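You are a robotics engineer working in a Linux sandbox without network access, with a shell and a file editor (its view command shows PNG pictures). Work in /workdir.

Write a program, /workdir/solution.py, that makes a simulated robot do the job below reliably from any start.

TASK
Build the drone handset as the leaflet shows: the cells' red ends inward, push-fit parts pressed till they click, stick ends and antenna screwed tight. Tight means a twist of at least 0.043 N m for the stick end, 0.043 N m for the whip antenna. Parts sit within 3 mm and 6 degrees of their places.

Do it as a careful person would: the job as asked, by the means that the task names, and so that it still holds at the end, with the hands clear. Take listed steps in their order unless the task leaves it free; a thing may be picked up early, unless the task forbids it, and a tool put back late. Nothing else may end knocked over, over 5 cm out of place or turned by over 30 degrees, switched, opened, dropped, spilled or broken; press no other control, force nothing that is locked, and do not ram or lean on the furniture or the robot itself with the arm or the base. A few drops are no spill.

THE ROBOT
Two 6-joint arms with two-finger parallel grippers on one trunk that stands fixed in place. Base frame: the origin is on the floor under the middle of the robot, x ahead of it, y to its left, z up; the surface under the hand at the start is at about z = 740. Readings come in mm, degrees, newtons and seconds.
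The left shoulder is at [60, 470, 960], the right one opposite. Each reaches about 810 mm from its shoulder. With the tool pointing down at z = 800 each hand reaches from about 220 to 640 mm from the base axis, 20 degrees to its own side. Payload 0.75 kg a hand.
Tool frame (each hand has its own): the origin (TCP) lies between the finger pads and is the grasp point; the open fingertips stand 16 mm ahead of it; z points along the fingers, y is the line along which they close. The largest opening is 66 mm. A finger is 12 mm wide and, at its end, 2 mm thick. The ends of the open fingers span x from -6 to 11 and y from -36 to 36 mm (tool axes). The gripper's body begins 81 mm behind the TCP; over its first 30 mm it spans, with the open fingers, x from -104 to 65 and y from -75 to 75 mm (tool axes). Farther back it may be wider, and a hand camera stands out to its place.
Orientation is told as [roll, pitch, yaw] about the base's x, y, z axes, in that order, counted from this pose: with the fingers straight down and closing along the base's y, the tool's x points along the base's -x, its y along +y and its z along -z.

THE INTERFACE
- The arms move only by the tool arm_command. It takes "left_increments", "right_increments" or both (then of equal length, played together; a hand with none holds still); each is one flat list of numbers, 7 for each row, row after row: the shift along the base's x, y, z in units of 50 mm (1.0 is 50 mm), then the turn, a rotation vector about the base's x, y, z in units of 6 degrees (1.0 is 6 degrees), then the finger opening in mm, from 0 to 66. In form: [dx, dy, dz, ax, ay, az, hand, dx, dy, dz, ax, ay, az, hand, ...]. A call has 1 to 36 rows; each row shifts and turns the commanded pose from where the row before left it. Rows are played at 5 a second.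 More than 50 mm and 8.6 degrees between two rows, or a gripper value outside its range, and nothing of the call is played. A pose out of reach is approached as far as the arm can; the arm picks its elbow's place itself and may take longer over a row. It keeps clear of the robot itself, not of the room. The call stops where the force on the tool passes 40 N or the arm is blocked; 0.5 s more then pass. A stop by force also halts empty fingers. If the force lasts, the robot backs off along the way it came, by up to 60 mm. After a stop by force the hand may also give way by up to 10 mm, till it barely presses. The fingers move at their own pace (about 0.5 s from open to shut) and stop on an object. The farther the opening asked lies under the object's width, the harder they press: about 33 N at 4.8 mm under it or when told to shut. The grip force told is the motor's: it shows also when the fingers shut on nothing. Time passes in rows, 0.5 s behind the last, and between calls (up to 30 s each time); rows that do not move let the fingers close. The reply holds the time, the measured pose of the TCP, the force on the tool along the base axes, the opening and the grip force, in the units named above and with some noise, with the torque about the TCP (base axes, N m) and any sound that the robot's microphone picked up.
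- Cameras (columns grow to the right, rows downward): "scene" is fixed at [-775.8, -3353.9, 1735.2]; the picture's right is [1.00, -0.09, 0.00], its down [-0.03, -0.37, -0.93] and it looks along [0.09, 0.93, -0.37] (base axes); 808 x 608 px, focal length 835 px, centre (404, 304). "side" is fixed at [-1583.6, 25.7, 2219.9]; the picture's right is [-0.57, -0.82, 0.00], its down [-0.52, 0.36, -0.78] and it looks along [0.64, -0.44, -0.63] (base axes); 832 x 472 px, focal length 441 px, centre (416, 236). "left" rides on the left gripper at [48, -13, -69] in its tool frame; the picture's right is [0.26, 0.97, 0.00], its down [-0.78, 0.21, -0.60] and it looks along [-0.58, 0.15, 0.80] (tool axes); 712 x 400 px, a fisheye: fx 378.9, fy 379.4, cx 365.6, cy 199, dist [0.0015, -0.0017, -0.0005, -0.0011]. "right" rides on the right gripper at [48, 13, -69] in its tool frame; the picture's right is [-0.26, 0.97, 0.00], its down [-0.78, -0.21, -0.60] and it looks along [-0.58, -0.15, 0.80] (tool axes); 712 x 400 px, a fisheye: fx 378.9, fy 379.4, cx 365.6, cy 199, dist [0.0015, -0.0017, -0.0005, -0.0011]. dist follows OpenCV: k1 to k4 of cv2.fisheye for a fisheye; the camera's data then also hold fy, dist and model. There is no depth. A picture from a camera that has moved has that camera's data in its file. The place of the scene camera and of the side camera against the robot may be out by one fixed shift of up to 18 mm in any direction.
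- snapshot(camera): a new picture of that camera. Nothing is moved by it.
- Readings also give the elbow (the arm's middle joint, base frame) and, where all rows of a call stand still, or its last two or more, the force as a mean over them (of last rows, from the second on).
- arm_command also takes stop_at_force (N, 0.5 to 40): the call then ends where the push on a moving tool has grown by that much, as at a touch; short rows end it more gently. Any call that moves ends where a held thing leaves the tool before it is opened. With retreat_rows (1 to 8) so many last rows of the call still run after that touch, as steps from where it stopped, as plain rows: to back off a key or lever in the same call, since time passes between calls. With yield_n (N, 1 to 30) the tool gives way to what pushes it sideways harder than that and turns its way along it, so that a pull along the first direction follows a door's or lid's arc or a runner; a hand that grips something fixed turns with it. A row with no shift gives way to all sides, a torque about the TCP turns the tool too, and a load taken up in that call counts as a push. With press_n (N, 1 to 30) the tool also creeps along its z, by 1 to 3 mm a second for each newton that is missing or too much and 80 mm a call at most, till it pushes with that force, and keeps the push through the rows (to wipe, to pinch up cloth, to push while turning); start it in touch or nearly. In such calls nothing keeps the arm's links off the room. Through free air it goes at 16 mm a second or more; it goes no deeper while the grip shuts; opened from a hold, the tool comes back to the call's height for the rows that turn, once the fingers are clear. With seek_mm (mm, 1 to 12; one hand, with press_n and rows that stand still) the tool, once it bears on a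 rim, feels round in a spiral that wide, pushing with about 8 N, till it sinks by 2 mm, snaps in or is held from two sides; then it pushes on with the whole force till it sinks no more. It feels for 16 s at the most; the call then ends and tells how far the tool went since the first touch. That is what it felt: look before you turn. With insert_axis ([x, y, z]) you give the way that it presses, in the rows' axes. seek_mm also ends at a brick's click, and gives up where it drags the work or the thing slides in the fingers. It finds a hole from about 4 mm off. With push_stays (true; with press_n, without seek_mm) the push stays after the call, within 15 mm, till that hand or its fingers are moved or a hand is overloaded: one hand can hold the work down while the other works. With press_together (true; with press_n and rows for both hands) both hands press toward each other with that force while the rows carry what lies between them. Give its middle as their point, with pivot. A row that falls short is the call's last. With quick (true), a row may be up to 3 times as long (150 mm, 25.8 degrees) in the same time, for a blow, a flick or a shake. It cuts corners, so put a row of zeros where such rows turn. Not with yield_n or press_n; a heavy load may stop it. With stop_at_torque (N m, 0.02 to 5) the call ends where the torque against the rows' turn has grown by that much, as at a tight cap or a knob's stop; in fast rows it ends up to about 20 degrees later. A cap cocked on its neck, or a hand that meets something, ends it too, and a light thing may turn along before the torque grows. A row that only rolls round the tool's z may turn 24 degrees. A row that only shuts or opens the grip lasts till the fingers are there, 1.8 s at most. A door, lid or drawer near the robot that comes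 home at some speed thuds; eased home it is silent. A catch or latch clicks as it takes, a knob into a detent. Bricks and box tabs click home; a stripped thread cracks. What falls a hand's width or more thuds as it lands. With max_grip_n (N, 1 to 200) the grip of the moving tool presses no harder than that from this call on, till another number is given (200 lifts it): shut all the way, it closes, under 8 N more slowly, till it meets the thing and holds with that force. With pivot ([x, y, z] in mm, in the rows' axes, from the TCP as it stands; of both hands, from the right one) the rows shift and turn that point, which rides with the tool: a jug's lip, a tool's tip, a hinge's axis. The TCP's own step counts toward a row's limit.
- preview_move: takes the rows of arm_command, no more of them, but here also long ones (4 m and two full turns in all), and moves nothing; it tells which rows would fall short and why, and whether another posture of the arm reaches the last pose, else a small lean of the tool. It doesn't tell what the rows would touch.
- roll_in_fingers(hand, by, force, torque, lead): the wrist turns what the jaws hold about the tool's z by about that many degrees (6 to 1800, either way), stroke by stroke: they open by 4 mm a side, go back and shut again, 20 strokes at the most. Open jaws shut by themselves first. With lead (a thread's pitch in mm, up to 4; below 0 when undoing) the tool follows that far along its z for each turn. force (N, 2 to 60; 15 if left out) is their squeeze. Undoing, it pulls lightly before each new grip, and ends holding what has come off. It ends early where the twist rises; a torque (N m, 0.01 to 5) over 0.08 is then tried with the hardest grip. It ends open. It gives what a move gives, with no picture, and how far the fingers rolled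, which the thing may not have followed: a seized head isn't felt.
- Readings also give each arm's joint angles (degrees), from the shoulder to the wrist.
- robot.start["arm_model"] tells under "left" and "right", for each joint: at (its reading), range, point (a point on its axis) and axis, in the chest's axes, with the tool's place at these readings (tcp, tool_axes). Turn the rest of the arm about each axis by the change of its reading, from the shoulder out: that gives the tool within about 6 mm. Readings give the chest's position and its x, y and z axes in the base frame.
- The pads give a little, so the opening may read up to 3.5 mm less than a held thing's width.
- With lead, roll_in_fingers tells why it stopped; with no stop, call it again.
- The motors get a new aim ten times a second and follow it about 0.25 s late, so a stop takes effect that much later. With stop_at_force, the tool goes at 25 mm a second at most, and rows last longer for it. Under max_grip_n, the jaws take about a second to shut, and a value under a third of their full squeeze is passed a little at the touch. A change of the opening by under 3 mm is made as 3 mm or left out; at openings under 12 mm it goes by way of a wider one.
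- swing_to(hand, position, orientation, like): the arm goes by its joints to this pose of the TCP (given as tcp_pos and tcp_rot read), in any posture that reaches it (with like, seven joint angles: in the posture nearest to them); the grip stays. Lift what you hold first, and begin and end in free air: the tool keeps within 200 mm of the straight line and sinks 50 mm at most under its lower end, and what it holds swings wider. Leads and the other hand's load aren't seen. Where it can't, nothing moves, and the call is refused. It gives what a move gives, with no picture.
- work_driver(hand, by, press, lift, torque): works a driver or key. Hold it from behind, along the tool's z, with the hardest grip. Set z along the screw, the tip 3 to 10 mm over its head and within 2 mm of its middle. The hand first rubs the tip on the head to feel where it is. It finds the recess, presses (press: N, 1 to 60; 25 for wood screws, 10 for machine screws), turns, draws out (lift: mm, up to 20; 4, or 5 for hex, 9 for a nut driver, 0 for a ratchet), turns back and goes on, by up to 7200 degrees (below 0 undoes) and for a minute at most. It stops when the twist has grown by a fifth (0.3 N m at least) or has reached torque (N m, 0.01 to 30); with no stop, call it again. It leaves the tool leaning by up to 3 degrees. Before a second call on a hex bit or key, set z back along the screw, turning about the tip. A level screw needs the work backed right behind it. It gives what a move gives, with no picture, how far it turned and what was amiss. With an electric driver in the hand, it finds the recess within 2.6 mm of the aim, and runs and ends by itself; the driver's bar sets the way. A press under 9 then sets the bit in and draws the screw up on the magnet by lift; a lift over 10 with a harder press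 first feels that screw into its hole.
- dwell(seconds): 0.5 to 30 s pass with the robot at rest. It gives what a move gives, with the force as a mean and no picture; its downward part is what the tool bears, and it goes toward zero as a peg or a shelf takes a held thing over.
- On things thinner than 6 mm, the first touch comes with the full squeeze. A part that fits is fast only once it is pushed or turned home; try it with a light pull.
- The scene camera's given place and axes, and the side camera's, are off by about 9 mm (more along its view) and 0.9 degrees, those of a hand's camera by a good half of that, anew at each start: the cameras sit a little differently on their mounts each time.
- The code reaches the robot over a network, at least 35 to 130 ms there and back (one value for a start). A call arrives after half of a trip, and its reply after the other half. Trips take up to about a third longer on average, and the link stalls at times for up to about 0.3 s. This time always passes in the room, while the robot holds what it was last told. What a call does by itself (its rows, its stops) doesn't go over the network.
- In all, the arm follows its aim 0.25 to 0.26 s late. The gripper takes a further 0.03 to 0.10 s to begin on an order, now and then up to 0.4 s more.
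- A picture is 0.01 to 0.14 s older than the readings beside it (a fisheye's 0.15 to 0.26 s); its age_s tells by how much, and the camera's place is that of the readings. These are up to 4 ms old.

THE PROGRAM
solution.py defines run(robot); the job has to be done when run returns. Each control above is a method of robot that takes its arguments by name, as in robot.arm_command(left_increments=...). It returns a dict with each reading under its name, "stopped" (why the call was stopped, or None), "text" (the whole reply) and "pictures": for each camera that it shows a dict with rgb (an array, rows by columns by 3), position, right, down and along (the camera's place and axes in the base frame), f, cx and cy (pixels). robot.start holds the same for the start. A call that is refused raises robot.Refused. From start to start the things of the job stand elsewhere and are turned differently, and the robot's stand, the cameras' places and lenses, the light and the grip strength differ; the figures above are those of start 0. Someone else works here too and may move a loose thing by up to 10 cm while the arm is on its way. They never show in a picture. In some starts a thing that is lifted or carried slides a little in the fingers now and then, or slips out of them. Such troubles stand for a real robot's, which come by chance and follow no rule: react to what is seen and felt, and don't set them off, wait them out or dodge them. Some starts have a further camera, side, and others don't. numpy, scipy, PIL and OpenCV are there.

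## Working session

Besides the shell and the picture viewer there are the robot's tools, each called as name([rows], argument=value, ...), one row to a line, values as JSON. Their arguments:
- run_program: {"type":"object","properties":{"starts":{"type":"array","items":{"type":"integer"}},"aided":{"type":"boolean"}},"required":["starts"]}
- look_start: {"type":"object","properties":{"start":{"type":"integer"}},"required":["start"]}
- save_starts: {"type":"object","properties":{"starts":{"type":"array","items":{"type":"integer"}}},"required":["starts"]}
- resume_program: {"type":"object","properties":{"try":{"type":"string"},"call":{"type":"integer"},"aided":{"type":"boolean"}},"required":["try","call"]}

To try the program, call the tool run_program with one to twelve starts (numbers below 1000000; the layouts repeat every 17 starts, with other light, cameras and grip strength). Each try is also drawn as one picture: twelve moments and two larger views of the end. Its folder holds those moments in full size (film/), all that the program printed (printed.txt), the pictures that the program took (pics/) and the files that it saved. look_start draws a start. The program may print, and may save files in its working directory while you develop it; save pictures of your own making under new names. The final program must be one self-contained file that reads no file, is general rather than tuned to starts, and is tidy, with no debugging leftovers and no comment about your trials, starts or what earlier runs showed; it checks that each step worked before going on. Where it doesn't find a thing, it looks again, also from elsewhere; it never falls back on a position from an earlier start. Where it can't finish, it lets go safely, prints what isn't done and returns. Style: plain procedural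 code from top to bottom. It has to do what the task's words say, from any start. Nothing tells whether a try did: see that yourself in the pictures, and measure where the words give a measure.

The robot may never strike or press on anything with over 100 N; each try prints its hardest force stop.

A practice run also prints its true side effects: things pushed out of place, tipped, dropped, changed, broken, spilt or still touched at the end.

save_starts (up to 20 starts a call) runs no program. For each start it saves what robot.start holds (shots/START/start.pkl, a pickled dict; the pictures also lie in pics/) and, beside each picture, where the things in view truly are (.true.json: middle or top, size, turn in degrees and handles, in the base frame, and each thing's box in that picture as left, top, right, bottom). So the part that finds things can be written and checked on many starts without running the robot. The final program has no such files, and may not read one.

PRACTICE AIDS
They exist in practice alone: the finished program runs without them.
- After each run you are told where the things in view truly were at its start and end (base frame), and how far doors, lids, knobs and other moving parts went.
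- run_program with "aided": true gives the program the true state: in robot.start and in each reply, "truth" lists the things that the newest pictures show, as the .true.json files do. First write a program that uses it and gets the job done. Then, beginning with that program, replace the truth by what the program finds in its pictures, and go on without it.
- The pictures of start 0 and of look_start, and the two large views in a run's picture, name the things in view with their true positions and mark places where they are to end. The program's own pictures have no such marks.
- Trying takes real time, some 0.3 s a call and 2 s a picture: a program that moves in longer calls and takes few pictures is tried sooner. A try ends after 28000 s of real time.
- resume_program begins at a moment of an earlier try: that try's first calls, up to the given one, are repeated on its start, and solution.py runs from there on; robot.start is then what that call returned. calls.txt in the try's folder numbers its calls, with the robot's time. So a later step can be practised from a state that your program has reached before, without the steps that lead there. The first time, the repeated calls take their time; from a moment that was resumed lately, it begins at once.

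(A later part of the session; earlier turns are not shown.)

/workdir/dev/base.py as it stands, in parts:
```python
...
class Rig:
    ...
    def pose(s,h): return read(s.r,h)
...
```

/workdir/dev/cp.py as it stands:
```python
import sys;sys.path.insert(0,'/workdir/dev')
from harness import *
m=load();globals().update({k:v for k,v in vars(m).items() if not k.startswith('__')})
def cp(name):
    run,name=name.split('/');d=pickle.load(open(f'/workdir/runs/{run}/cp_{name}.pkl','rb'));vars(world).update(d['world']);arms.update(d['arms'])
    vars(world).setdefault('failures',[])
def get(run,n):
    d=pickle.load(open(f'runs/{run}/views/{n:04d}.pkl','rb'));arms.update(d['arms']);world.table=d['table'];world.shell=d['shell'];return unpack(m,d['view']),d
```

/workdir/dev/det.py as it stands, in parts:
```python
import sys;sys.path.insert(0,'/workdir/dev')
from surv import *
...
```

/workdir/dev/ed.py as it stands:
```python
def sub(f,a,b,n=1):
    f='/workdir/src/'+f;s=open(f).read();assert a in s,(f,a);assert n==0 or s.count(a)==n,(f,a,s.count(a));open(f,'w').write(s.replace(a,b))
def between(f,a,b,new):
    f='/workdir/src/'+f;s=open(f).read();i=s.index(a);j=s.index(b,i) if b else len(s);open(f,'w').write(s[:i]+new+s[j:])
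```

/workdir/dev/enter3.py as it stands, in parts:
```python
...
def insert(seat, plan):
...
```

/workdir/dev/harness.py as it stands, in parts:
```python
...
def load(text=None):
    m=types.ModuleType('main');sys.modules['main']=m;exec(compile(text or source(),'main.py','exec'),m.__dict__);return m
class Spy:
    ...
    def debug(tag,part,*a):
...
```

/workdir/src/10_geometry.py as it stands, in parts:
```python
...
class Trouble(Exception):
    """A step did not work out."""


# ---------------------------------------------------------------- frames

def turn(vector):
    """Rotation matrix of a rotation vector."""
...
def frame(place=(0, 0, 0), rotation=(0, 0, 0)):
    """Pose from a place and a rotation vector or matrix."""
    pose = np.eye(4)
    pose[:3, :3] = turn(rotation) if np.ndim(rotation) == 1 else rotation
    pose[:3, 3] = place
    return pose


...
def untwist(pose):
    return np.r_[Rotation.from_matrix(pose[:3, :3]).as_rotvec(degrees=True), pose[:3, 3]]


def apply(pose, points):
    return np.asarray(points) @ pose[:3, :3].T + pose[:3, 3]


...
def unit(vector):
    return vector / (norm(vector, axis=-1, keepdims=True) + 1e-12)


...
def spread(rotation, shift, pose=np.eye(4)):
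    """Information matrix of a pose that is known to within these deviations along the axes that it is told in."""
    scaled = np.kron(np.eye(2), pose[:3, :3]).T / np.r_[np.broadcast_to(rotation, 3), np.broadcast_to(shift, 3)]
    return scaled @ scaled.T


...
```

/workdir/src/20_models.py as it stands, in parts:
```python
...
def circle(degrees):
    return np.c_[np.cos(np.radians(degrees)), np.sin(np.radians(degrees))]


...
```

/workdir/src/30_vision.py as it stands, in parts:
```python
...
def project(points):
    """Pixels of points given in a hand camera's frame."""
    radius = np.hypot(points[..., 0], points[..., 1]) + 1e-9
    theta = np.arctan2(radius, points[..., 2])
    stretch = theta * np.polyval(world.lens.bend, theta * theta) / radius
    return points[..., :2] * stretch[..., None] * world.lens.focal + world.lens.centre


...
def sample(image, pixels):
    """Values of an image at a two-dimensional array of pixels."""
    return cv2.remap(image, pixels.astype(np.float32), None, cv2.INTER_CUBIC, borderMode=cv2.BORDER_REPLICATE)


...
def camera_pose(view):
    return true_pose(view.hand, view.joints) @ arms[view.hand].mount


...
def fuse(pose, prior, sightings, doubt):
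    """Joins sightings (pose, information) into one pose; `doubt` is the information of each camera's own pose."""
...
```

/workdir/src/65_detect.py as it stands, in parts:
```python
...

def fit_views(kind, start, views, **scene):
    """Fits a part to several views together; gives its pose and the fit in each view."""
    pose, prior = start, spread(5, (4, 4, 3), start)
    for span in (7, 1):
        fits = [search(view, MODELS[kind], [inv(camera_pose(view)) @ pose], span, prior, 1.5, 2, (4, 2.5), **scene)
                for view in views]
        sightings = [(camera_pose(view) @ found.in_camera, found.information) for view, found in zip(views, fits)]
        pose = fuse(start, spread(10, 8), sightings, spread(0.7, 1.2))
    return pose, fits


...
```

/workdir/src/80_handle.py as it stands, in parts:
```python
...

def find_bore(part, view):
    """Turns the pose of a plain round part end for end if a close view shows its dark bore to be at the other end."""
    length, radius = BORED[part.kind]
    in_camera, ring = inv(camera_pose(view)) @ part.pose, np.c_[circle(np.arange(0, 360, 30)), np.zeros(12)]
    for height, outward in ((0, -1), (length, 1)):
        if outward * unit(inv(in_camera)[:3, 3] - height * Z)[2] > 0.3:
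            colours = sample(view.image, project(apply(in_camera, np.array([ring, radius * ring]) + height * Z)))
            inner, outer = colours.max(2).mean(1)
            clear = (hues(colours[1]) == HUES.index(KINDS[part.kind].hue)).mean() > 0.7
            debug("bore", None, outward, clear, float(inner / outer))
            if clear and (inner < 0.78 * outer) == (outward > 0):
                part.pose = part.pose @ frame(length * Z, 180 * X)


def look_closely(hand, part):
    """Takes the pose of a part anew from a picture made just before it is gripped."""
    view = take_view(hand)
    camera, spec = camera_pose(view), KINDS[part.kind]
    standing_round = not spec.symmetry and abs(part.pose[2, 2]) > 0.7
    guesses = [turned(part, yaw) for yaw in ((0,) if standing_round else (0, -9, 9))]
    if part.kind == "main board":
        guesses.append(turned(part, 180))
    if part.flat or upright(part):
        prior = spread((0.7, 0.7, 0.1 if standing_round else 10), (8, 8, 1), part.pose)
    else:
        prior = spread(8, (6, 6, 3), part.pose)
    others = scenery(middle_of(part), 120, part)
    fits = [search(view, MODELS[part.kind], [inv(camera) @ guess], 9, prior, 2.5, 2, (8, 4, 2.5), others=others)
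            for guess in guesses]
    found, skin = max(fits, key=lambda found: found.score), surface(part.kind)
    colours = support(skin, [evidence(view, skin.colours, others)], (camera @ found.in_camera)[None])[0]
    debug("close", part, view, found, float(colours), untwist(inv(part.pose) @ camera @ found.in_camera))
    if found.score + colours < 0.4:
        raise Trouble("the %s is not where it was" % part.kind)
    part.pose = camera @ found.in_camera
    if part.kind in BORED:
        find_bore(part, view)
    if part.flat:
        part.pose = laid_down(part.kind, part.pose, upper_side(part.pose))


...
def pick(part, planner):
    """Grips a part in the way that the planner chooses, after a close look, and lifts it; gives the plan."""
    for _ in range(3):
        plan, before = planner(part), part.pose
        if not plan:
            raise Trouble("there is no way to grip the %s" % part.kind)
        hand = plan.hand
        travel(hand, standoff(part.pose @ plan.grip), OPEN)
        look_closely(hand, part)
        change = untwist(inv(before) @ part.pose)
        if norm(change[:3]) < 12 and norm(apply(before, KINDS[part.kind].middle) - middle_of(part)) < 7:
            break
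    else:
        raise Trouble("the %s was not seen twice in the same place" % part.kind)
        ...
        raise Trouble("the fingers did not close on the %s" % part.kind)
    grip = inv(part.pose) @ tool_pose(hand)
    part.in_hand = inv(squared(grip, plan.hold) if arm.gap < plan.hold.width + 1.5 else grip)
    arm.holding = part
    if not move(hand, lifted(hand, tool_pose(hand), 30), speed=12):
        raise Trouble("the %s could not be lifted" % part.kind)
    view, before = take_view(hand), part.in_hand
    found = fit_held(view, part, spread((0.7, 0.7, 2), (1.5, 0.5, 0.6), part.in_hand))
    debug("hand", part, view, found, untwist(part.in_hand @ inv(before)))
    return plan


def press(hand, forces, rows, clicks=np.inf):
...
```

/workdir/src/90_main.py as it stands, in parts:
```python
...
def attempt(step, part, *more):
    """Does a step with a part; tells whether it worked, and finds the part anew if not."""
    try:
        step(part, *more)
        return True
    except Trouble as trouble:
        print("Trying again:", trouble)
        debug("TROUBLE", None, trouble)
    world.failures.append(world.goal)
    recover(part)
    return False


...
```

View /tmp/m.jpg

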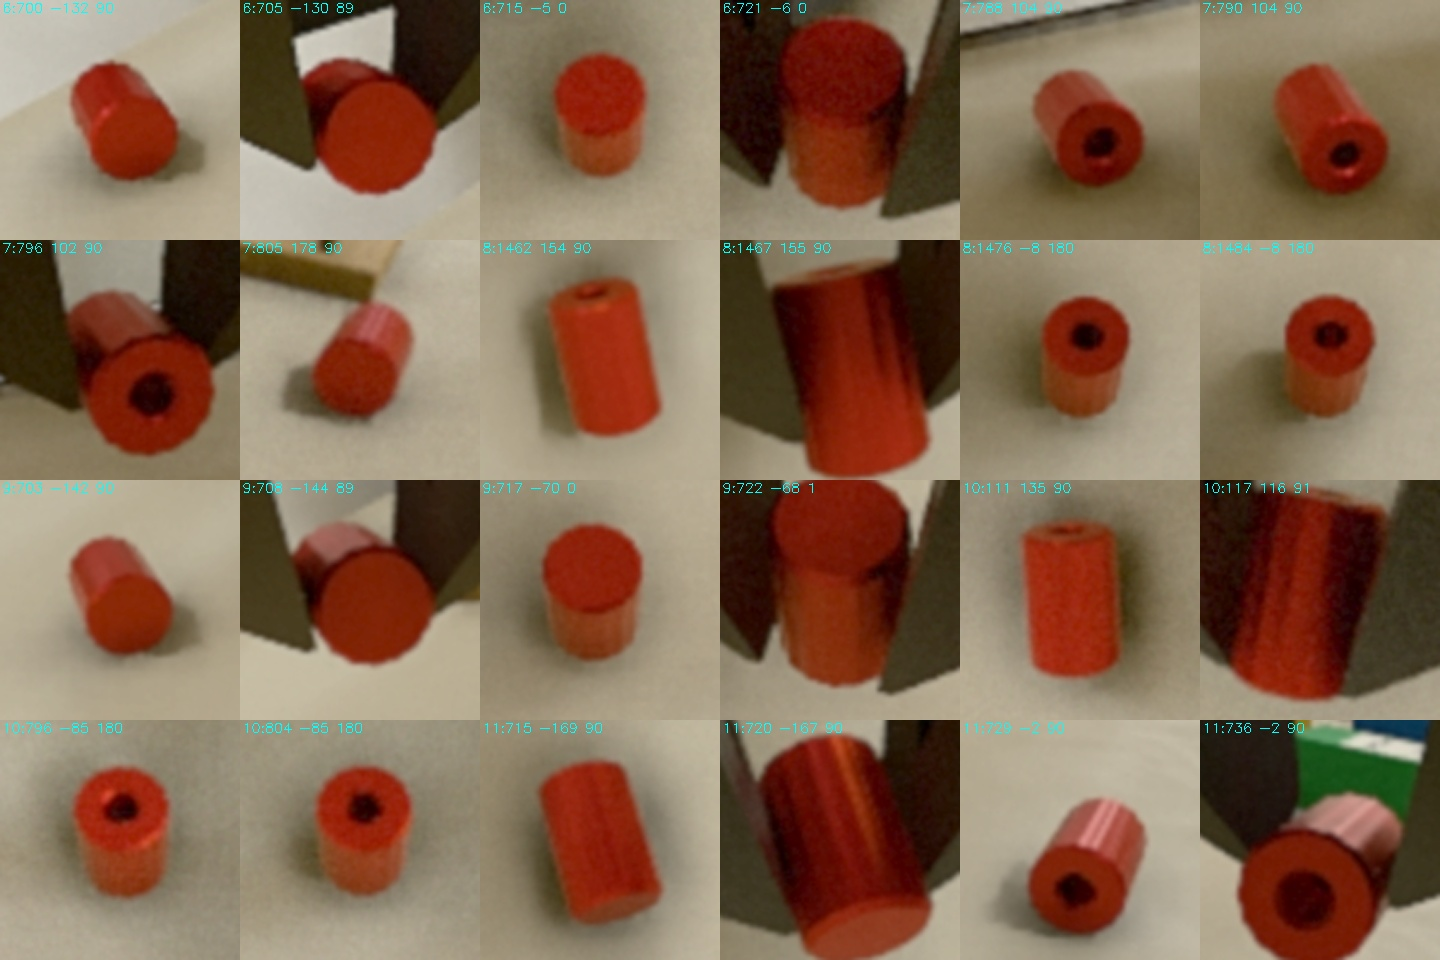

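```bash
cd /workdir && cat > /tmp/e.py <<'E'
import sys;sys.path.insert(0,'/workdir/dev')
from ed import *
between('80_handle.py','def find_bore','def look_closely','')
sub('65_detect.py','def fit_views(','''def right_way_round(kind, sightings):
    """The change that turns a plain round part end for end if these views and poses show its dark bore at the other end."""
    if kind not in BORED:
        return np.eye(4)
    length, radius = BORED[kind]
    ring, votes = np.c_[circle(np.arange(0, 360, 30)), np.zeros(12)], 0
    for (view, in_camera), (height, outward) in itertools.product(sightings, ((0, -1), (length, 1))):
        eye = inv(in_camera)[:3, 3] - height * Z
        pixels = project(apply(in_camera, np.array([1.2 * ring, radius * ring]) + height * Z))
        rows, columns = np.clip(pixels[0].round().astype(int) + 1, 0, [WIDTH + 1, HEIGHT + 1]).T[::-1]
        inner, outer = sample(view.image, pixels).max(2)
        if outward * unit(eye)[2] > 0.4 and np.pad(view.free, 1)[rows, columns].all() and np.median(outer) > 0.12:
            plain = np.clip((np.percentile(inner, 25) / np.median(outer) - 0.75) / 0.2, -1, 1)
            debug("bore", None, outward, float(outward * unit(eye)[2]), float(np.percentile(inner, 25) / np.median(outer)))
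            votes += outward * plain * unit(eye)[2] ** 2 / norm(eye)
    return frame(length * Z, 180 * X) if votes < 0 else np.eye(4)


def fit_views(''')
sub('65_detect.py','''        pose = fuse(start, spread(10, 8), sightings, spread(0.7, 1.2))
    return pose, fits''','''        pose = fuse(start, spread(10, 8), sightings, spread(0.7, 1.2))
    return pose @ right_way_round(kind, [(view, found.in_camera) for view, found in zip(views, fits)]), fits''')
sub('80_handle.py','''    if found.score + colours < 0.4:''','''    if found.score + colours < 0.15:''')
sub('80_handle.py','''    part.pose = camera @ found.in_camera
    if part.kind in BORED:
        find_bore(part, view)
''','''    part.pose = camera @ found.in_camera @ right_way_round(part.kind, [(view, found.in_camera)])
''')
sub('80_handle.py','''    debug("hand", part, view, found, untwist(part.in_hand @ inv(before)))
''','''    debug("hand", part, view, found, untwist(part.in_hand @ inv(before)))
    if found.score > 0.4 and abs(part.pose[2, 2]) < 0.7:
        part.in_hand = part.in_hand @ right_way_round(part.kind, [(view, found.in_camera)])
''')
sub('80_handle.py','raise Trouble("there is no way to grip the %s" % part.kind)','raise NoGrip("there is no way to grip the %s" % part.kind)')
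sub('10_geometry.py','''    """A step did not work out."""
''','''    """A step did not work out."""


class NoGrip(Trouble):
    """A part turned out to lie so that it cannot be gripped in the way that was meant."""
''')
sub('90_main.py','''        return True
    except Trouble as trouble:
        print("Trying again:", trouble)''','''        return True
    except NoGrip:
        return False
    except Trouble as trouble:
        print("Trying again:", trouble)''')
E
python3 /tmp/e.py; cat dev/surv.py; sed -n 1,12p dev/det.py; for s in 7 9 10; do echo == $s; C=150 ./ts 043_start$s | awk '/SEAT 18/{f=1} f' | head -42; done
```

```text
import sys;sys.path.insert(0,'/workdir/dev')
from harness import *
from truth import truth
def survey(s,m=None):
    m=m or load();d=sorted(glob.glob(f'/workdir/runs/*_start{s}/survey.pkl'))[-1][:-11]
    cp=pickle.load(open(d+'/cp_cal.pkl','rb'));vars(m.world).update(cp['world']);m.arms.update(cp['arms'])
    for a in m.arms.values(): a.shift=getattr(a,'shift',np.zeros(3))
    return m,pickle.load(open(d+'/survey.pkl','rb'))
import sys;sys.path.insert(0,'/workdir/dev')
from surv import *
NAMES={'cooling fan':'fan','round cell':'cell','round speaker':'speaker','stick gimbal':'gimbal','toggle switch':'switch','trim knob':'knob','handset front shell':'front shell','whip antenna':'antenna'}
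for s in map(int,sys.argv[1:]):
    m,S=survey(s);V=[unpack(m,d) for d in S[:27]];m.world.parts=[];t=time.time()
    C=m.find_parts(V);T=truth(s);print('START',s,'t',round(time.time()-t),len(C),'missing',[k for k in m.KINDS if m.missing(k)])
    for p in sorted(C,key=lambda p:(p.kind,-p.merit)):
        pts=m.MODELS[p.kind].points;c=m.apply(p.pose,(pts.min(0)+pts.max(0))/2);acc=any(p is q for q in m.world.parts)
        ts=[t for t in T if NAMES.get(t['name'],t['name'])==p.kind and np.linalg.norm(t['centre']-c)<12]
        if (acc and (p.merit<.6 or not p.flat or (ts and np.linalg.norm(c-ts[0]['centre'])>3))) or (not acc and p.merit>.3 and not ts): print('+' if acc else '-',p.kind,round(p.merit,2),c.round(),'tilt',round(m.angle(p.pose[:3,2],m.Z)),*([(c-ts[0]['centre']).round(1),ts[0]['tilt']] if ts else ['??']),getattr(p,'flat',''))
    pickle.dump(m.world.parts,open(f'/tmp/parts{s}.pkl','wb'))
== 7
[1122] # SEAT 18 antenna real 3809
[1125] # close antenna 0.61 -0.14 [0.3 -0.1 0 0 -1.6 0.9] TRUE 495 -284 750 -90 0
[1128] # gripped [0 0.1 -0.2 1 -0.5 -0.2] 10.5 10.9
[1130] # hand antenna 0.58 [0.3 -0.2 -0.6 0.2 0.4 0.1] TRUE 494 -284 780 -90 1
[1133] # pressed 3 -inf 1.56
[1134] # placed [1 0.3 -0.2 -2.3 4.7 3.4]
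[1139] # close antenna 0.59 -0.15 [-0.2 0.7 0 -1.8 2 0.7] TRUE 317 80 740 -120 0
[1142] # gripped [0.1 -0.1 -0.1 -0.1 0.1 -0.4] 10.5 10.9
[1144] # hand antenna 0.63 [0 0.8 0.1 -0.1 0.1 -0.5] TRUE 317 80 770 -120 0
[1146] # handset 5 0.62 555.65 [-0.3 0.2 -0.1 0.7 -0.3 -0.9]
[1146] # work antenna 0.57 [0 0.1 0 0.1 0 -0.1] TRUE 
[1148] # handset 5 0.59 551.91 [-0.7 0.5 0.1 -2.4 -3.3 -2.4]
[1148] # work antenna 0.51 [0 0.1 0 0 0 -0.1] TRUE 
[1155] # handset 5 0.61 513.44 [0.6 -0.4 0 2.3 3.6 2.2]
[1155] # work antenna 0.52 [0.1 -0.2 0 0.4 0.1 0.1] TRUE 
[1157] # handset 5 0.61 517.33 [0 -0.1 -0.1 0 0 -0.1]
[1157] # work antenna 0.59 [0.1 -0.1 0 0 0 0 ] TRUE 
[1159] # handset 5 0.6 516.9 [0 0.1 0.1 -0.3 -0.5 0 ]
[1159] # work antenna 0.54 [0 0 0 -0.2 -0.1 0 ] TRUE 
[1161] # pressed 6 0 0.22
[1162] # home 0 0 [-0.2 -0.9 -0.1 -0.3 0.6 4.9]
[1165] # pressed 6 0 0.14
[1166] # home 1 0 [-0.7 -1.2 -0.8 0.6 -0.1 4.8]
[1169] # pressed 6 0 0.38
[1170] # home 2 0 [-1.2 -1.7 -1.2 1.6 -0.8 5 ]
[1172] # handset 5 0.62 516.71 [0.2 -0.1 1.7 -1.8 1.4 0.5]
[1172] # work antenna 0.38 [-0.2 -0.2 0.1 1.3 -0.3 0.2] TRUE 
[1175] # handset 5 0.62 518.06 [-0.1 -0.1 0 0 0.1 -0.3]
[1175] # work antenna 0.42 [0 0 0 0.3 0 0 ] TRUE 
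[1179] # handset 5 0.6 537.23 [-0.1 0.1 0.1 0.3 0.1 0 ]
[1179] # work antenna 0.44 [0.1 0.1 0 -0.3 0.1 -0.1] TRUE 
[1181] # handset 5 0.6 540.13 [0.1 -0.1 0 0 -0.1 -0.1]
[1181] # work antenna 0.44 [0 0.1 0 0 0.1 -0.1] TRUE 
[1184] # handset 5 0.62 511.5 [0 0 0 -0.3 -0.1 0.1]
[1184] # work antenna 0.52 [0 0 0 0 0 -0.] TRUE 
[1186] # handset 5 0.6 516.46 [0.1 0 0 -0.1 0.1 -0.1]
[1186] # work antenna 0.45 [0.1 -0.1 0 -0.2 0 0 ] TRUE 
[1189] # handset 5 0.61 517.77 [-0.1 0 0.1 0.1 0 0 ]
[1189] # work antenna 0.48 [0 -0.1 0 -0.1 0 0 ] TRUE 
[1191] # handset 5 0.6 526.45 [0 0 0 0.1 0 -0.1]
[1191] # work antenna 0.46 [0 0 0 0 0 -0.] TRUE 
[1193] # handset 5 0.61 525.24 [-0.1 0 0 -0.1 0 0.1]
== 9
[979] # SEAT 18 antenna real 3710
[982] # close antenna 0.58 -0.14 [-0.2 0.1 0 -0.2 -1.6 0.7] TRUE 
[986] # gripped [-0.1 0.2 0 0.9 -0.2 0.4] 10.4 10.9
[988] # hand antenna 0.58 [0.5 -0.3 0 0.5 0.4 0.2] TRUE 
[991] # pressed 3 -inf 0.27
[992] # placed [0.8 0.3 0.2 -2.6 3.4 4.3]
[997] # close antenna 0.56 -0.17 [0.1 0.6 0 -1.4 2.2 2 ] TRUE 316 29 740 -119 0
[997] # TROUBLE the antenna is not where it was
[1003] # stray antenna [(0.67,-0.16),(0.66,-0.16),(0.66,-0.16)] [316.4 29.5 770.3] [0 0 1.] True TRUE 316 29 740 -119 0
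[1005] # close antenna 0.53 -0.1 [0.4 0.5 0 -0.5 0.8 1.9] TRUE 316 29 740 -119 0
[1011] # gripped [-0.3 -0.4 0.2 2 -2.6 1.8] 9.9 10.9
[1013] # hand antenna 0.68 [-0.8 -3.1 0 0.8 -0.6 -3.3] TRUE 313 29 770 -123 1
[1015] # handset 5 0.59 608.8 [-0.2 0.3 0.3 0.9 0 -0.7]
[1015] # work antenna 0.59 [0 0 0 -0.1 0 0 ] TRUE 491 178 807 -62 3
[1017] # handset 5 0.57 646.96 [-0.2 -0.1 -0.1 -0.5 0 -0.1]
[1017] # work antenna 0.47 [0 0 0 0 0.1 0 ] TRUE 494 173 791 -62 2
[1024] # handset 5 0.56 654.99 [0.2 0.1 0.1 0.2 0.1 -0.3]
[1024] # work antenna 0.55 [0 0 0 -0.1 0 0 ] TRUE 493 179 786 -62 2
[1026] # handset 5 0.56 656.07 [0.1 0 0 0.1 0 0.2]
[1026] # work antenna 0.56 [0 0 0 0 0 -0.] TRUE 493 178 786 -62 2
[1027] # slid 5.2
[1028] # handset 5 0.56 652.16 [0 0 0 -0.1 -0.1 0 ]
[1028] # work antenna 0.59 [0.2 0.4 0.2 -4.2 0.1 -1 ] TRUE 492 177 786 -62 2
[1030] # handset 5 0.56 635.77 [0 0 0 -0.2 0.1 -0.1]
[1030] # work antenna 0.48 [0 0 0 0.1 -0.1 0 ] TRUE 488 178 786 -61 3
[1032] # handset 5 0.6 619.32 [-0.1 0.1 0 0.2 0.2 0.2]
[1032] # work antenna 0.48 [0 0 0 0.2 0 0 ] TRUE 485 178 786 -61 4
[1034] # handset 5 0.58 623.09 [0.1 0 -0.1 0 0.1 -0.1]
[1034] # work antenna 0.47 [0 0 0 0 0 -0.] TRUE 485 178 786 -61 4
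[1036] # handset 5 0.58 621.49 [0 -0.1 0.1 0.1 -0.1 -0.2]
[1036] # work antenna 0.46 [0 0 0 0.2 0 -0.1] TRUE 486 178 786 -61 3
[1038] # handset 5 0.58 629.95 [-0.1 0.1 0 -0.1 -0.1 0 ]
[1038] # work antenna 0.49 [0 0 0 0.1 0 0 ] TRUE 486 178 786 -61 3
[1040] # handset 5 0.57 632.35 [0 -0.1 0 0.1 0 0 ]
[1040] # work antenna 0.48 [0 0 0 0.1 0 0 ] TRUE 486 178 786 -61 3
[1042] # handset 5 0.58 625.76 [0.1 0 -0.1 -0.1 0.1 -0.1]
[1042] # work antenna 0.49 [0 0 0 0.1 0 0 ] TRUE 486 178 786 -61 3
[1044] # handset 5 0.56 628.3 [0.1 0 0.1 -0.1 -0.1 0 ]
[1044] # work antenna 0.51 [0 0 0 0 0 -0.] TRUE 487 178 786 -61 3
[1046] # handset 5 0.59 621.62 [0 0 0 0 0.1 -0.1]
[1046] # work antenna 0.52 [0 0 0 -0.1 0 0 ] TRUE 486 179 786 -61 3
[1048] # handset 5 0.57 628.7 [-0.1 0 0.1 0 -0.2 0 ]
== 10
```

```bash
cd /workdir && W=150 ./tr 043_start7 1144 1172 | grep -v -E "# (handset)" | sed -E 's/\{[^}]*\}//' ; C=700x520 ./mont 043_start7 3 0.75 1139 1144 1146 1148 1159 1172
```

```text
[1144] # hand antenna 0.63 [-0. 0.8 0.1 -0.1 0.1 -0.5] TRUE 317 80 770 -120 0
[1145] l 11 [490.8,150.3,850.4] [-3.4,-4.0,-30.4] F [-2.55,2.57,2.48] g 10.5 29.4 t 2102.3 
[1146] # work antenna 0.57 [ 0. 0.1 0. 0.1 0. -0.1] TRUE 
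[1147] l 6 [489.3,149.6,827.2] [-3.3,-3.5,-30.2] F [1.47,0.51,2.73] g 10.5 30.4 t 2105.6 
[1148] # work antenna 0.51 [ 0. 0.1 0. 0. -0. -0.1] TRUE 
[1148] # hover [-0.3 -0.5 -0. 1.6 0.5 1.6]
[1149] l 2 [489.7,148.2,825.7] [-3.2,-3.1,-30.2] F [-9.6,7.5,2.8] g 10.5 29.7 t 2108.4 
[1150] l 2 [489.9,147.3,825.3] [-3.2,-3.2,-30.3] F [5.1,-1.8,1.8] g 10.5 29.9 t 2109.4 
[1151] l 2 [489.9,147.4,825.2] [-3.2,-3.2,-30.3] F [10.8,-6.8,1.0] g 10.5 30.0 t 2110.4 
[1152] l 2 [489.6,147.7,825.5] [-3.2,-3.2,-30.2] F [13.5,-9.0,-0.7] g 10.5 29.6 t 2111.3 
[1153] l 2 [488.1,148.4,825.8] [-3.2,-3.4,-30.2] F [14.3,-9.8,-0.7] g 10.5 29.6 t 2112.3 
[1153] # enter [-0.2 -0.5 -0. 0.4 -0.5 12. ] 5.2 -1.1 0
[1154] l 5 [486.5,149.5,825.7] [-3.1,-3.3,-30.2] F [0.1,1.5,12.7] g 10.5 29.8 t 2113.8 
[1154] # enter [-0. -0.4 -0. -1.2 0.7 11.9] 5.1 12.3 0
[1155] # work antenna 0.52 [ 0.1 -0.2 0. 0.4 0.1 0.1] TRUE 
[1156] l 5 [487.8,148.0,825.6] [-3.2,-4.0,-30.2] F [-7.9,7.7,8.1] g 10.5 29.7 t 2117.0 
[1156] # enter [-0.3 -0.5 -0.1 -2.9 0.8 8.9] 2.1 7.7 1
[1157] # work antenna 0.59 [ 0.1 -0.1 0. 0. -0. 0. ] TRUE 
[1158] l 5 [489.1,147.3,824.9] [-3.0,-4.4,-30.2] F [-5.5,4.6,8.0] g 10.5 30.0 t 2120.2 
[1158] # enter [-0.3 -1. 0. -1.2 -0. 8.3] 1.5 7.6 2
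[1159] # work antenna 0.54 [ 0. 0. 0. -0.2 -0.1 -0. ] TRUE 
[1160] l 5 [489.3,148.2,821.2] [-2.9,-4.1,-30.2] F [-3.7,4.3,3.6] g 10.5 30.0 t 2123.4 
[1160] # enter [-0.2 -0.8 -0.1 -0.5 0.6 4.7] -2.1 3.2 3
[1161] l 6  [489.6,148.1,821.0] [-2.9,-4.2,-30.2] F [-1.33,2.36,9.06] g 10.5 30.0 t 2125.2 
[1161] # pressed 6 0 0.22
[1162] swin l 0 {'position': [494.60027604080443,144.47689603119937,836.8265663725078],'orientation': [-3.0934629724428593,-6.1186065546312935,-30.182
[1162] # home 0 0 [-0.2 -0.9 -0.1 -0.3 0.6 4.9]
[1163] l 33  [490.1,148.2,821.2] [-3.0,-4.7,-31.1] F [-2.4,3.3,8.9] g 10.5 30.1 t 2133.1 
[1164] swin l 0 {'position': [495.0978773043016,144.59062083825248,837.004093243601],'orientation': [-3.1598498362123313,-6.616867108140169,-31.084236
[1165] l 6  [490.8,147.9,821.4] [-3.0,-4.9,-31.0] F [-0.83,0.35,6.36] g 10.5 29.7 t 2135.6 
[1165] # pressed 6 0 0.14
[1166] swin l 0 {'position': [495.7932987626543,144.29506917534755,837.2297222206154],'orientation': [-3.163003995844197,-6.816727277840184,-30.983359
[1166] # home 1 0 [-0.7 -1.2 -0.8 0.6 -0.1 4.8]
[1167] l 33  [490.7,147.9,821.2] [-3.0,-5.4,-31.3] F [-9.0,6.9,5.9] g 10.5 29.9 t 2143.6 
[1168] swin l 0 {'position': [495.69270470073474,144.29400256026244,836.9809248556038],'orientation': [-3.1529145438421513,-7.310948007896985,-31.2830
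[1169] l 6  [492.4,147.4,821.2] [-3.1,-5.7,-31.2] F [-0.22,0.09,6.48] g 10.5 29.9 t 2146.1 
[1169] # pressed 6 0 0.38
[1170] swin l 0 {'position': [497.3984771883345,143.80182745006655,837.0521602295194],'orientation': [-3.253521030088929,-7.613161501791204,-31.182201
[1170] # home 2 0 [-1.2 -1.7 -1.2 1.6 -0.8 5. ]
[1171] l 4 [488.3,149.4,843.9] [-3.0,-2.7,-30.5] F [-5.45,4.58,-2.06] g 10.5 30.5 t 2148.3 
[1172] # work antenna 0.38 [-0.2 -0.2 0.1 1.3 -0.3 0.2] TRUE 
```

View /tmp/m.jpg

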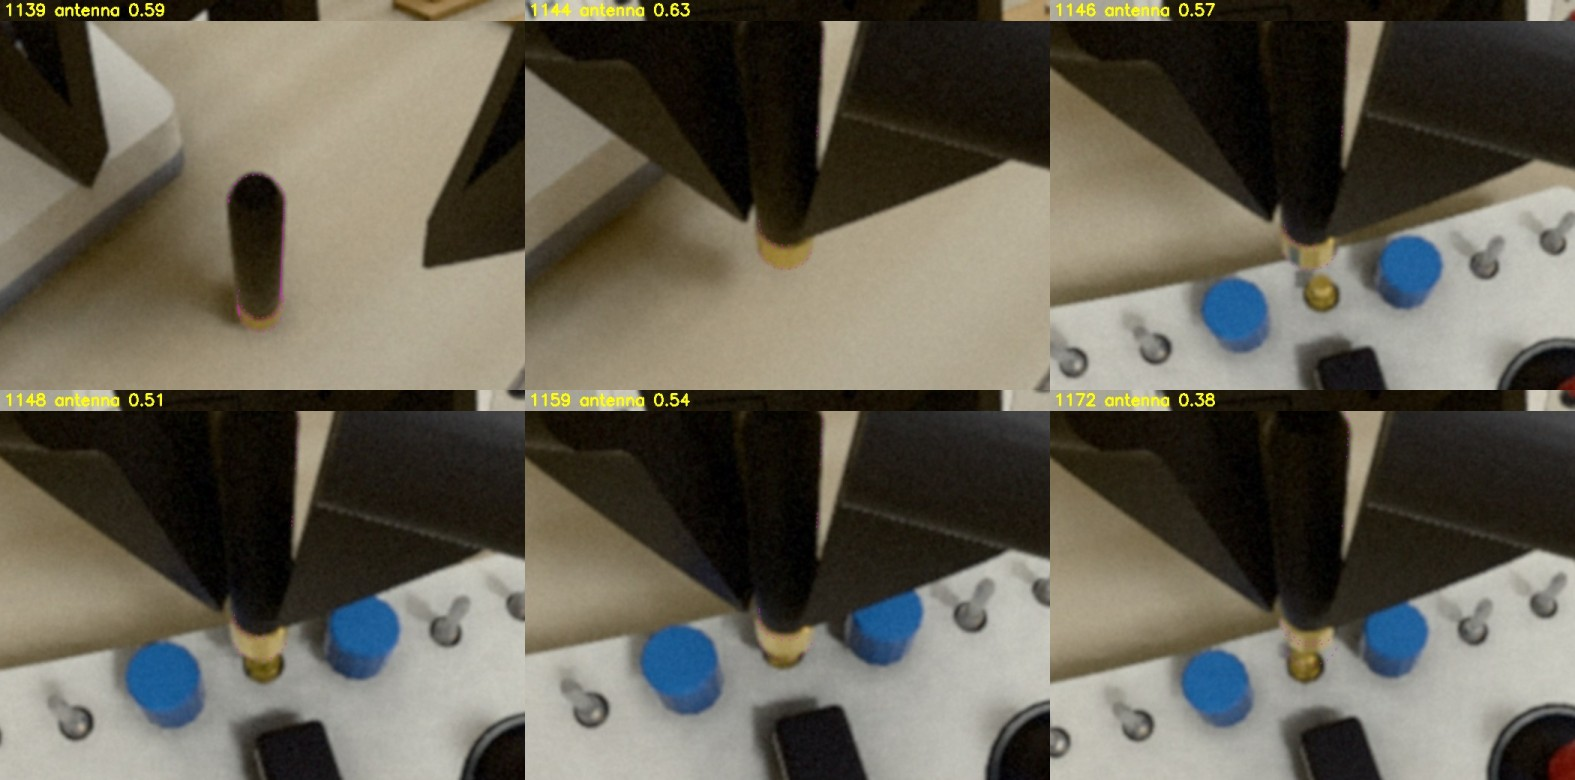

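```bash
cd /workdir && W=150 ./tr 043_start9 1004 1016 | grep -v -E "# (handset)" | sed -E 's/\{[^}]*\}//' ; C=500x400 ./mont 043_start9 3 1.0 997 1005 1013 1015 1024 1028; C=150 ./ts 043_start9 1048 | grep -E "TROUBLE|hand antenna|close|gripped|home|slid|stray|stroke" | head -40
```

```text
[1004] l 5 [315.3,31.9,822.9] [0.1,0.2,-89.0] F [-5.79,10.32,1.13] g 66.1 0.0 t 1988.2 
[1005] # close antenna 0.53 -0.1 [ 0.4 0.5 -0. -0.5 0.8 1.9] TRUE 316 29 740 -119 0
[1006] l 6 [316.3,30.9,795.6] [0.3,-0.1,-89.0] F [0.01,-1.37,3.13] g 24.8 0.0 t 1990.5 
[1007] l 2 [318.7,31.9,792.4] [0.3,-0.1,-89.0] F [-1.0,-1.8,3.4] g 24.8 0.0 t 1991.5 
[1008] l 5 [320.5,29.1,783.5] [0.8,-0.8,-89.1] F [-1.2,1.3,2.3] g 24.8 0.0 t 1993.1 
[1009] l 2 [315.4,34.6,777.7] [0.2,0.1,-89.1] F [5.4,-8.0,-4.0] g 24.8 0.0 t 1994.1 
[1010] l 2 [315.3,34.5,777.8] [0.2,0.1,-89.2] F [-4.5,7.9,0.7] g 24.8 0.1 t 1995.1 
[1011] l 3 [315.8,34.1,777.7] [0.3,0.0,-89.3] F [-2.9,3.55,0.95] g 9.9 32.6 t 1996.4 
[1011] # gripped [-0.3 -0.4 0.2 2. -2.6 1.8] 9.9 10.9
[1012] l 7 [315.7,34.8,807.4] [0.5,-0.2,-89.3] F [1.59,-1.84,-4.96] g 9.9 33.1 t 1998.4 
[1013] # hand antenna 0.68 [-0.8 -3.1 0. 0.8 -0.6 -3.3] TRUE 313 29 770 -123 1
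[1014] l 13 [488.3,180.9,845.5] [-0.2,2.9,-28.7] F [-1.64,1.78,2.64] g 9.7 33.0 t 2001.9 
[1015] # work antenna 0.59 [-0. 0. -0. -0.1 -0. -0. ] TRUE 491 178 807 -62 3
[1016] l 6 [491.6,176.7,829.0] [-0.3,2.1,-28.2] F [0.08,0.72,2.85] g 9.7 32.8 t 2005.4 
[1132] # TROUBLE the antenna did not go into its place
[1146] # stray antenna [(0.61,-0.13),(0.61,-0.13),(0.61,-0.13)] [457.6 313.4 770.3] [0 0 1.] True TRUE 458 313 740 -61 0
[1148] # close antenna 0.54 -0.14 [0.5 0.9 0 -0.3 0.4 1.4] TRUE 458 313 740 -61 0
[1151] # gripped [0.1 -0.4 -0.1 -1.2 0.3 -0.7] 10.4 10.9
[1153] # hand antenna 0.6 [-0.5 0.3 0.1 0 -0.2 -0.3] TRUE 458 315 770 -61 0
[1168] # home 0 0 [0.5 1 -0.2 -1 0.8 5.9]
[1172] # home 1 0 [0.3 0.3 -0.9 0.7 0.5 5.8]
[1176] # home 2 0 [0 -0.3 -1 2.2 0.2 5.6]
[1258] # TROUBLE the antenna did not go into its place
[1271] # stray antenna [(0.7,0.18),(0.65,0.2),(0.65,0.2)] [482.8 338.6 746.7] [1 0 0.] True TRUE 478 338 737 -84 90
[1273] # close antenna 0.57 -0.05 [0 0.3 0 0.9 0.6 -0.9] TRUE 478 338 737 -84 90
[1276] # gripped [-0.3 0.3 -0.1 1 1.1 0.3] 10.4 10.9
[1278] # hand antenna 0.58 [0 -0.1 0 1.5 0.3 -0.3] TRUE 478 338 769 -85 91
[1286] # close antenna 0.58 -0.09 [0.8 0.4 0 0.5 1 1.2] TRUE 525 395 740 24 0
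[1289] # gripped [-0.1 0 0.1 0.1 0.3 -0.4] 10.4 10.9
[1291] # hand antenna 0.7 [-0.6 -0.6 0.1 1.6 -0.5 -3 ] TRUE 524 395 771 24 1
[1342] # slid 4.46
[1383] # slid 3.66
[1409] # TROUBLE the antenna did not go into its place
[1423] # stray antenna [(0.6,-0.09),(0.6,-0.09),(0.6,-0.09)] [415 326.6 770.3] [0 0 1.] True TRUE 416 326 740 12 0
[1425] # close antenna 0.49 -0.1 [1 0.4 0 -0.6 0.3 1.2] TRUE 416 326 740 12 0
[1425] # TROUBLE the antenna is not where it was
[1431] # stray antenna [(0.59,-0.09),(0.59,-0.09),(0.59,-0.09)] [415.2 326.7 770.3] [0 0 1.] True TRUE 416 326 740 12 0
[1433] # close antenna 0.52 -0.09 [1.1 0.4 0 -0.2 0.9 1.5] TRUE 416 326 740 12 0
[1436] # gripped [-0.1 0.2 0.2 0.2 0.3 1.1] 10.4 10.9
[1438] # hand antenna 0.53 [0 0.2 0 -0.8 0 -0.2] TRUE 415 327 772 13 0
[1447] # home 0 0 [0.6 -0.1 -0.6 -0.3 0.7 4.2]
[1460] # stroke 381 10.8 0 0.09 []
[1471] # stroke 651 11.0 0 0.07 []
[1482] # stroke 921 10.8 0 0.08 []
[1492] # stroke 1160 10.1 0 0.09 []
[1499] # stroke 1200 10.6 0 0.09 [0.24,0.22,0.18]
[1506] # stroke 1240 10.6 0 0.09 [0.26,0.23,0.22]
[1513] # stroke 1280 10.6 0 0.09 [0.21,0.2,0.2]
[1520] # stroke 1320 10.6 0 0.09 [0.17,0.21,0.19]
[1527] # stroke 1360 10.6 0 0.09 [0.2,0.16,0.21]
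```

View /tmp/m.jpg

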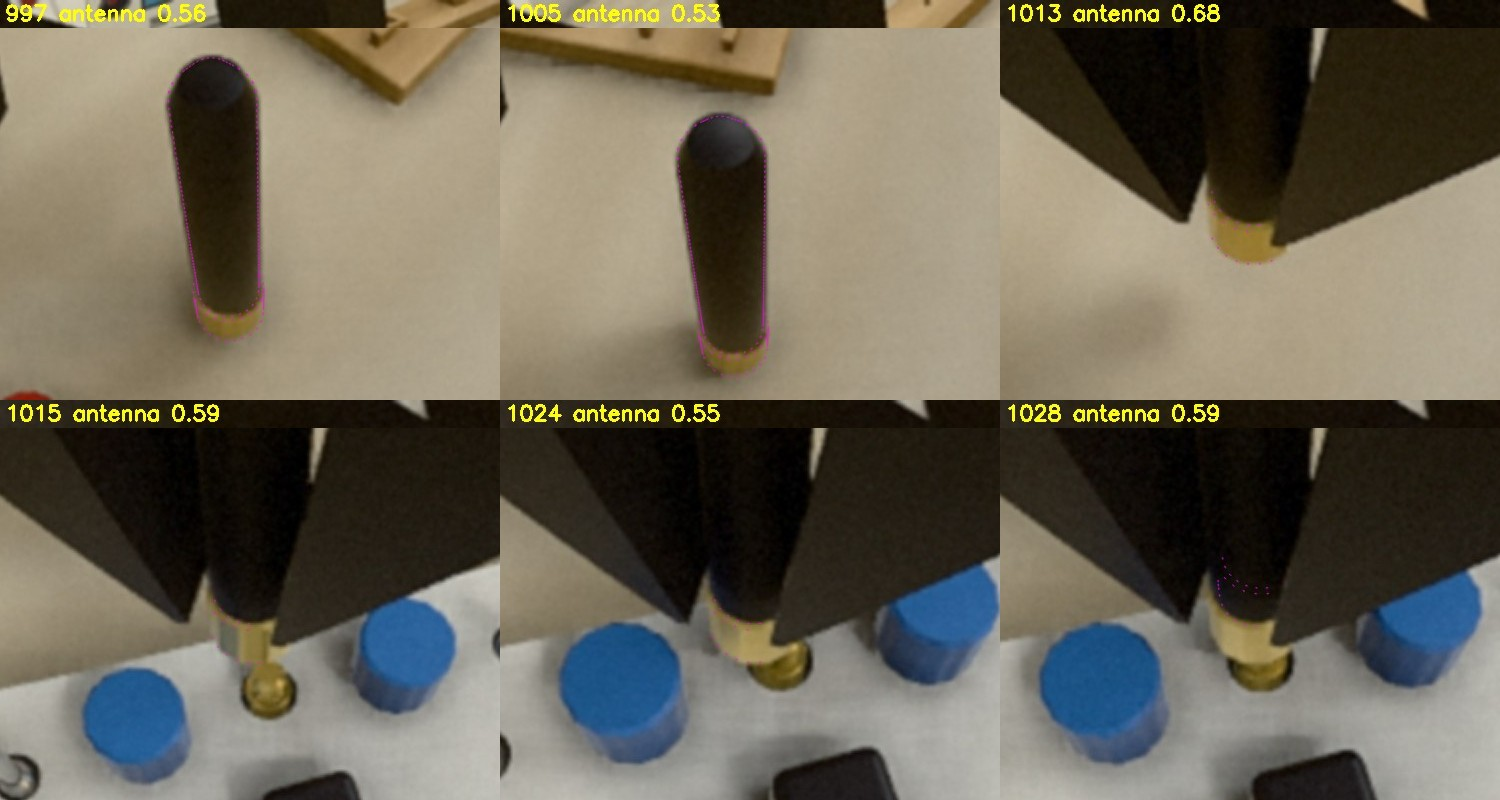

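```bash
cd /workdir && cat > dev/jumps.py <<'E'
import glob,re,sys,numpy as np
tot={}
for f in sorted(glob.glob('/workdir/runs/04[03]_start*/trace.txt')):
    for l in open(f):
        g=re.match(r'\[(\d+)\] # (hand|work) ([a-z ]+) ([\d.]+) \[(.*?)\] TRUE(.*)',l)
        if g:
            v=np.array(g[5].split(),float);tot[g[3]]=tot.get(g[3],0)+1
            if abs(v[5])>1.6 or np.linalg.norm(v[3:5])>2.5 or np.linalg.norm(v[:3])>4: print(f.split('/')[3].replace('_start',':'),g[1],g[2],g[3],g[4],v.tolist(),g[6])
        if '# slid' in l: print(f.split('/')[3].replace('_start',':'),l.strip())
print(tot)
E
python3 dev/jumps.py | sed 's/, /,/g' | head -90; python3 - <<'E'
import json,glob
for f in glob.glob('/workdir/shots/0/pics/*.true.json')[:4]:
    for t in json.load(open(f)) if isinstance(json.load(open(f)),list) else json.load(open(f))['things']:
        if 'antenna' in t['name']: print(t)
E
```

```text
040:0 771 hand switch 0.67 [0.3,-1.5,0.6,-2.5,-0.1,-0.2]  563 -260 770 75 90
040:0 881 hand front shell 0.74 [0.1,0.2,0.1,0.3,0.1,2.4]  592 467 769 28 0
040:0 1104 hand stick end 0.78 [-0.1,0.2,-0.3,-2.5,-0.1,-0.4]  316 -122 766 169 90
040:0 1326 hand stick end 0.91 [0.3,3.6,1.0,-6.3,0.3,1.1]  477 -3 769 111 86
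040:0 1561 hand antenna 0.69 [-0.7,-0.9,-0.2,1.9,-0.5,-4.4]  316 76 770 -138 1
040:0 1665 work antenna 0.67 [-0.1,-1.2,-0.2,2.0,-0.2,-3.2]  483 147 794 -109 2
040:1 439 hand switch 0.55 [0.6,-0.6,0.7,-2.2,0.3,-2.2]  423 -69 769 103 90
040:1 513 work switch 0.69 [0.4,0.6,0.2,-0.8,0.3,1.7]  495 298 800 -90 0
040:1 586 work gimbal 0.75 [-0.2,0.1,-0.2,0.1,-0.0,5.6]  444 192 796 0 1
040:1 634 hand front shell 0.74 [-0.4,0.2,0.1,0.3,-0.0,2.4]  637 355 769 -2 0
040:2 100 hand switch 0.47 [0.3,1.3,0.5,-4.6,0.3,-0.4]  337 -164 774 73 67
040:2 1407 hand antenna 0.7 [-0.8,-0.6,-0.1,0.3,-0.4,-3.3]  320 76 771 -119 1
040:3 346 hand cell 0.59 [-0.1,0.2,-0.3,0.4,0.1,-2.0]  632 158 767 106 2
040:3 580 hand switch 0.74 [-0.1,-1.8,-0.0,-2.6,0.2,-0.7]  681 -274 768 -104 90
040:3 810 hand knob 0.62 [-0.2,4.0,0.2,-1.4,-0.2,0.1]  347 -300 771 57 0
040:4 309 hand cell 0.62 [0.1,0.5,-0.5,0.7,0.3,-4.1]  283 -245 770 110 1
040:4 531 hand switch 0.56 [-0.2,-3.1,-0.3,-0.0,-0.2,-3.6]  321 69 770 28 1
040:4 1494 hand stick end 0.84 [-0.1,0.4,-0.4,-1.4,-0.1,-4.1]  321 -40 770 -32 90
040:5 124 hand main board 0.8 [0.3,-0.3,0.1,0.1,-0.0,-1.7]  592 297 771 -4 0
040:5 754 hand switch 0.64 [-0.1,-0.4,0.1,-0.7,-0.1,-4.7]  327 67 772 -6 91
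043:10 144 work main board 0.75 [0.1,2.1,0.0,-0.3,0.1,4.5]  494 237 787 -91 2
043:10 368 hand cell 0.68 [-0.0,0.2,-0.6,0.7,0.2,-1.7]  432 39 766 -117 135
043:10 546 hand switch 0.31 [-0.2,0.9,0.3,3.7,-0.5,-1.2]  428 -325 772 66 90
043:10 592 hand switch 0.46 [-1.0,0.7,0.1,-0.3,-0.3,7.5]  705 -305 759 131 93
043:10 699 hand front shell 0.72 [-0.3,-0.2,0.0,0.6,-0.1,2.5]  
043:11 111 hand switch 0.4 [-0.1,1.8,-0.4,-3.5,-0.1,-0.6]  524 2 768 89 84
043:11 514 hand switch 0.5 [-0.2,0.0,-0.4,-1.0,-0.0,-1.9]  634 105 768 96 90
043:13 128 hand main board 0.59 [8.1,-0.3,-0.3,-0.2,1.8,1.0]  472 228 775 -91 18
043:13 151 hand main board 0.64 [-7.2,-0.5,-0.0,-2.5,-1.6,-0.6]  477 226 780 -86 26
043:13 218 hand display 0.63 [0.0,-1.3,0.1,-2.7,0.1,-1.5]  346 -88 770 132 0
043:6 359 hand switch 0.8 [0.3,-0.7,0.1,4.0,0.2,1.5]  303 41 771 159 90
043:6 455 hand switch 0.5 [0.2,-0.2,0.3,-2.8,-0.2,0.3]  283 -96 769 -3 90
043:6 606 work front shell 0.79 [0.4,-4.4,-0.1,0.7,0.2,1.3]  424 139 792 -90 5
043:6 653 hand knob 0.74 [-0.2,5.5,0.8,-0.9,-0.2,0.0]  705 -203 766 164 1
043:6 862 hand stick end 0.9 [0.2,0.6,0.7,-0.6,0.3,-3.4]  513 -58 767 168 90
043:6 [1172] # slid 3.96
043:7 112 hand switch 0.51 [-0.3,-2.9,-0.6,-2.6,-0.4,0.3]  544 -161 765 173 109
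043:7 596 hand switch 0.44 [0.3,-0.8,0.1,-0.3,0.0,-4.2]  551 -131 773 -128 91
043:7 963 hand stick end 0.8 [0.0,0.4,0.1,-1.2,-0.2,-3.8]  656 152 767 -161 91
043:8 126 hand main board 0.79 [0.2,-0.5,0.2,0.1,0.2,-2.6]  486 489 770 -10 0
043:8 278 hand cell 0.77 [0.2,0.1,-0.1,-0.7,0.3,-1.7]  649 111 765 28 1
043:8 293 hand cell 0.64 [0.1,0.1,-0.3,1.4,0.2,-1.7]  527 391 767 -92 21
043:8 1312 work gimbal 0.64 [0.2,-0.9,-0.2,0.2,0.0,6.1]  445 181 793 180 2
043:8 1369 work front shell 0.62 [0.0,0.2,-0.2,0.3,0.0,2.0]  
043:9 460 hand switch 0.45 [1.2,-6.0,3.5,8.7,-1.4,-6.0]  302 -70 767 -161 95
043:9 601 hand front shell 0.73 [-0.0,0.0,-0.5,-0.1,-0.2,1.7]  604 491 766 -124 0
043:9 1013 hand antenna 0.68 [-0.8,-3.1,0.0,0.8,-0.6,-3.3]  313 29 770 -123 1
043:9 [1027] # slid 5.2
043:9 1028 work antenna 0.59 [0.2,0.4,0.2,-4.2,0.1,-1.0]  492 177 786 -62 2
043:9 1219 work antenna 0.44 [0.6,-1.4,-0.1,-0.9,0.2,-3.4]  510 159 786 -104 8
043:9 1291 hand antenna 0.7 [-0.6,-0.6,0.1,1.6,-0.5,-3.0]  524 395 771 24 1
043:9 [1342] # slid 4.46
043:9 1354 work antenna 0.64 [0.5,1.2,0.0,0.5,-0.1,-3.1]  502 216 786 11 3
043:9 [1383] # slid 3.66
{'main board': 55,'display': 56,'radio module': 48,'fan': 68,'cell': 97,'speaker': 82,'switch': 378,'gimbal': 198,'front shell': 81,'knob': 114,'stick end': 430,'antenna': 262}
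```

```bash
cd /workdir && python3 - <<'E'
import sys;sys.path.insert(0,'/workdir/dev')
from cp import *
m.debug=lambda *a:0
cp('043_start9/cal');ims=[]
for n in (1266,1268,1270,1273,1278,1286):
    try: v,d=get('043_start9',n)
    except Exception as e: print(n,'none');continue
    t=[t for t in d['truth'] if 'antenna' in t['name']]
    if not t: continue
    t=t[0];print(n,{k:t[k] for k in t if k not in('box',)})
    u=project(apply(inv(camera_pose(v)),t['centre'])).astype(int)
    im=np.pad((255*np.clip(v.image[...,::-1],0,1)**.6).astype(np.uint8),((200,200),(200,200),(0,0)))[u[1]+200-110:u[1]+200+110,u[0]+200-110:u[0]+200+110][::-1,::-1]
    ims.append(cv2.resize(im,None,fx=2.4,fy=2.4,interpolation=cv2.INTER_CUBIC))
cv2.imwrite('/tmp/m.jpg',np.hstack(ims[-3:]))
E
```

```text
1266 none
1268 none
1270 none
1273 {'name': 'whip antenna', 'centre': [478.0, 338.0, 746.0], 'size': [13.0, 13.0, 72.0], 'yaw': -84.0, 'tilt': 90, 'foot_top_z': [737.0, 755.0]}
1278 {'name': 'whip antenna', 'centre': [478.0, 338.0, 778.0], 'size': [13.0, 13.0, 72.0], 'yaw': -85.0, 'tilt': 91, 'foot_top_z': [769.0, 787.0]}
1286 {'name': 'whip antenna', 'centre': [525.0, 395.0, 776.0], 'size': [13.0, 13.0, 72.0], 'yaw': 24.0, 'tilt': 0, 'foot_top_z': [740.0, 812.0]}
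```

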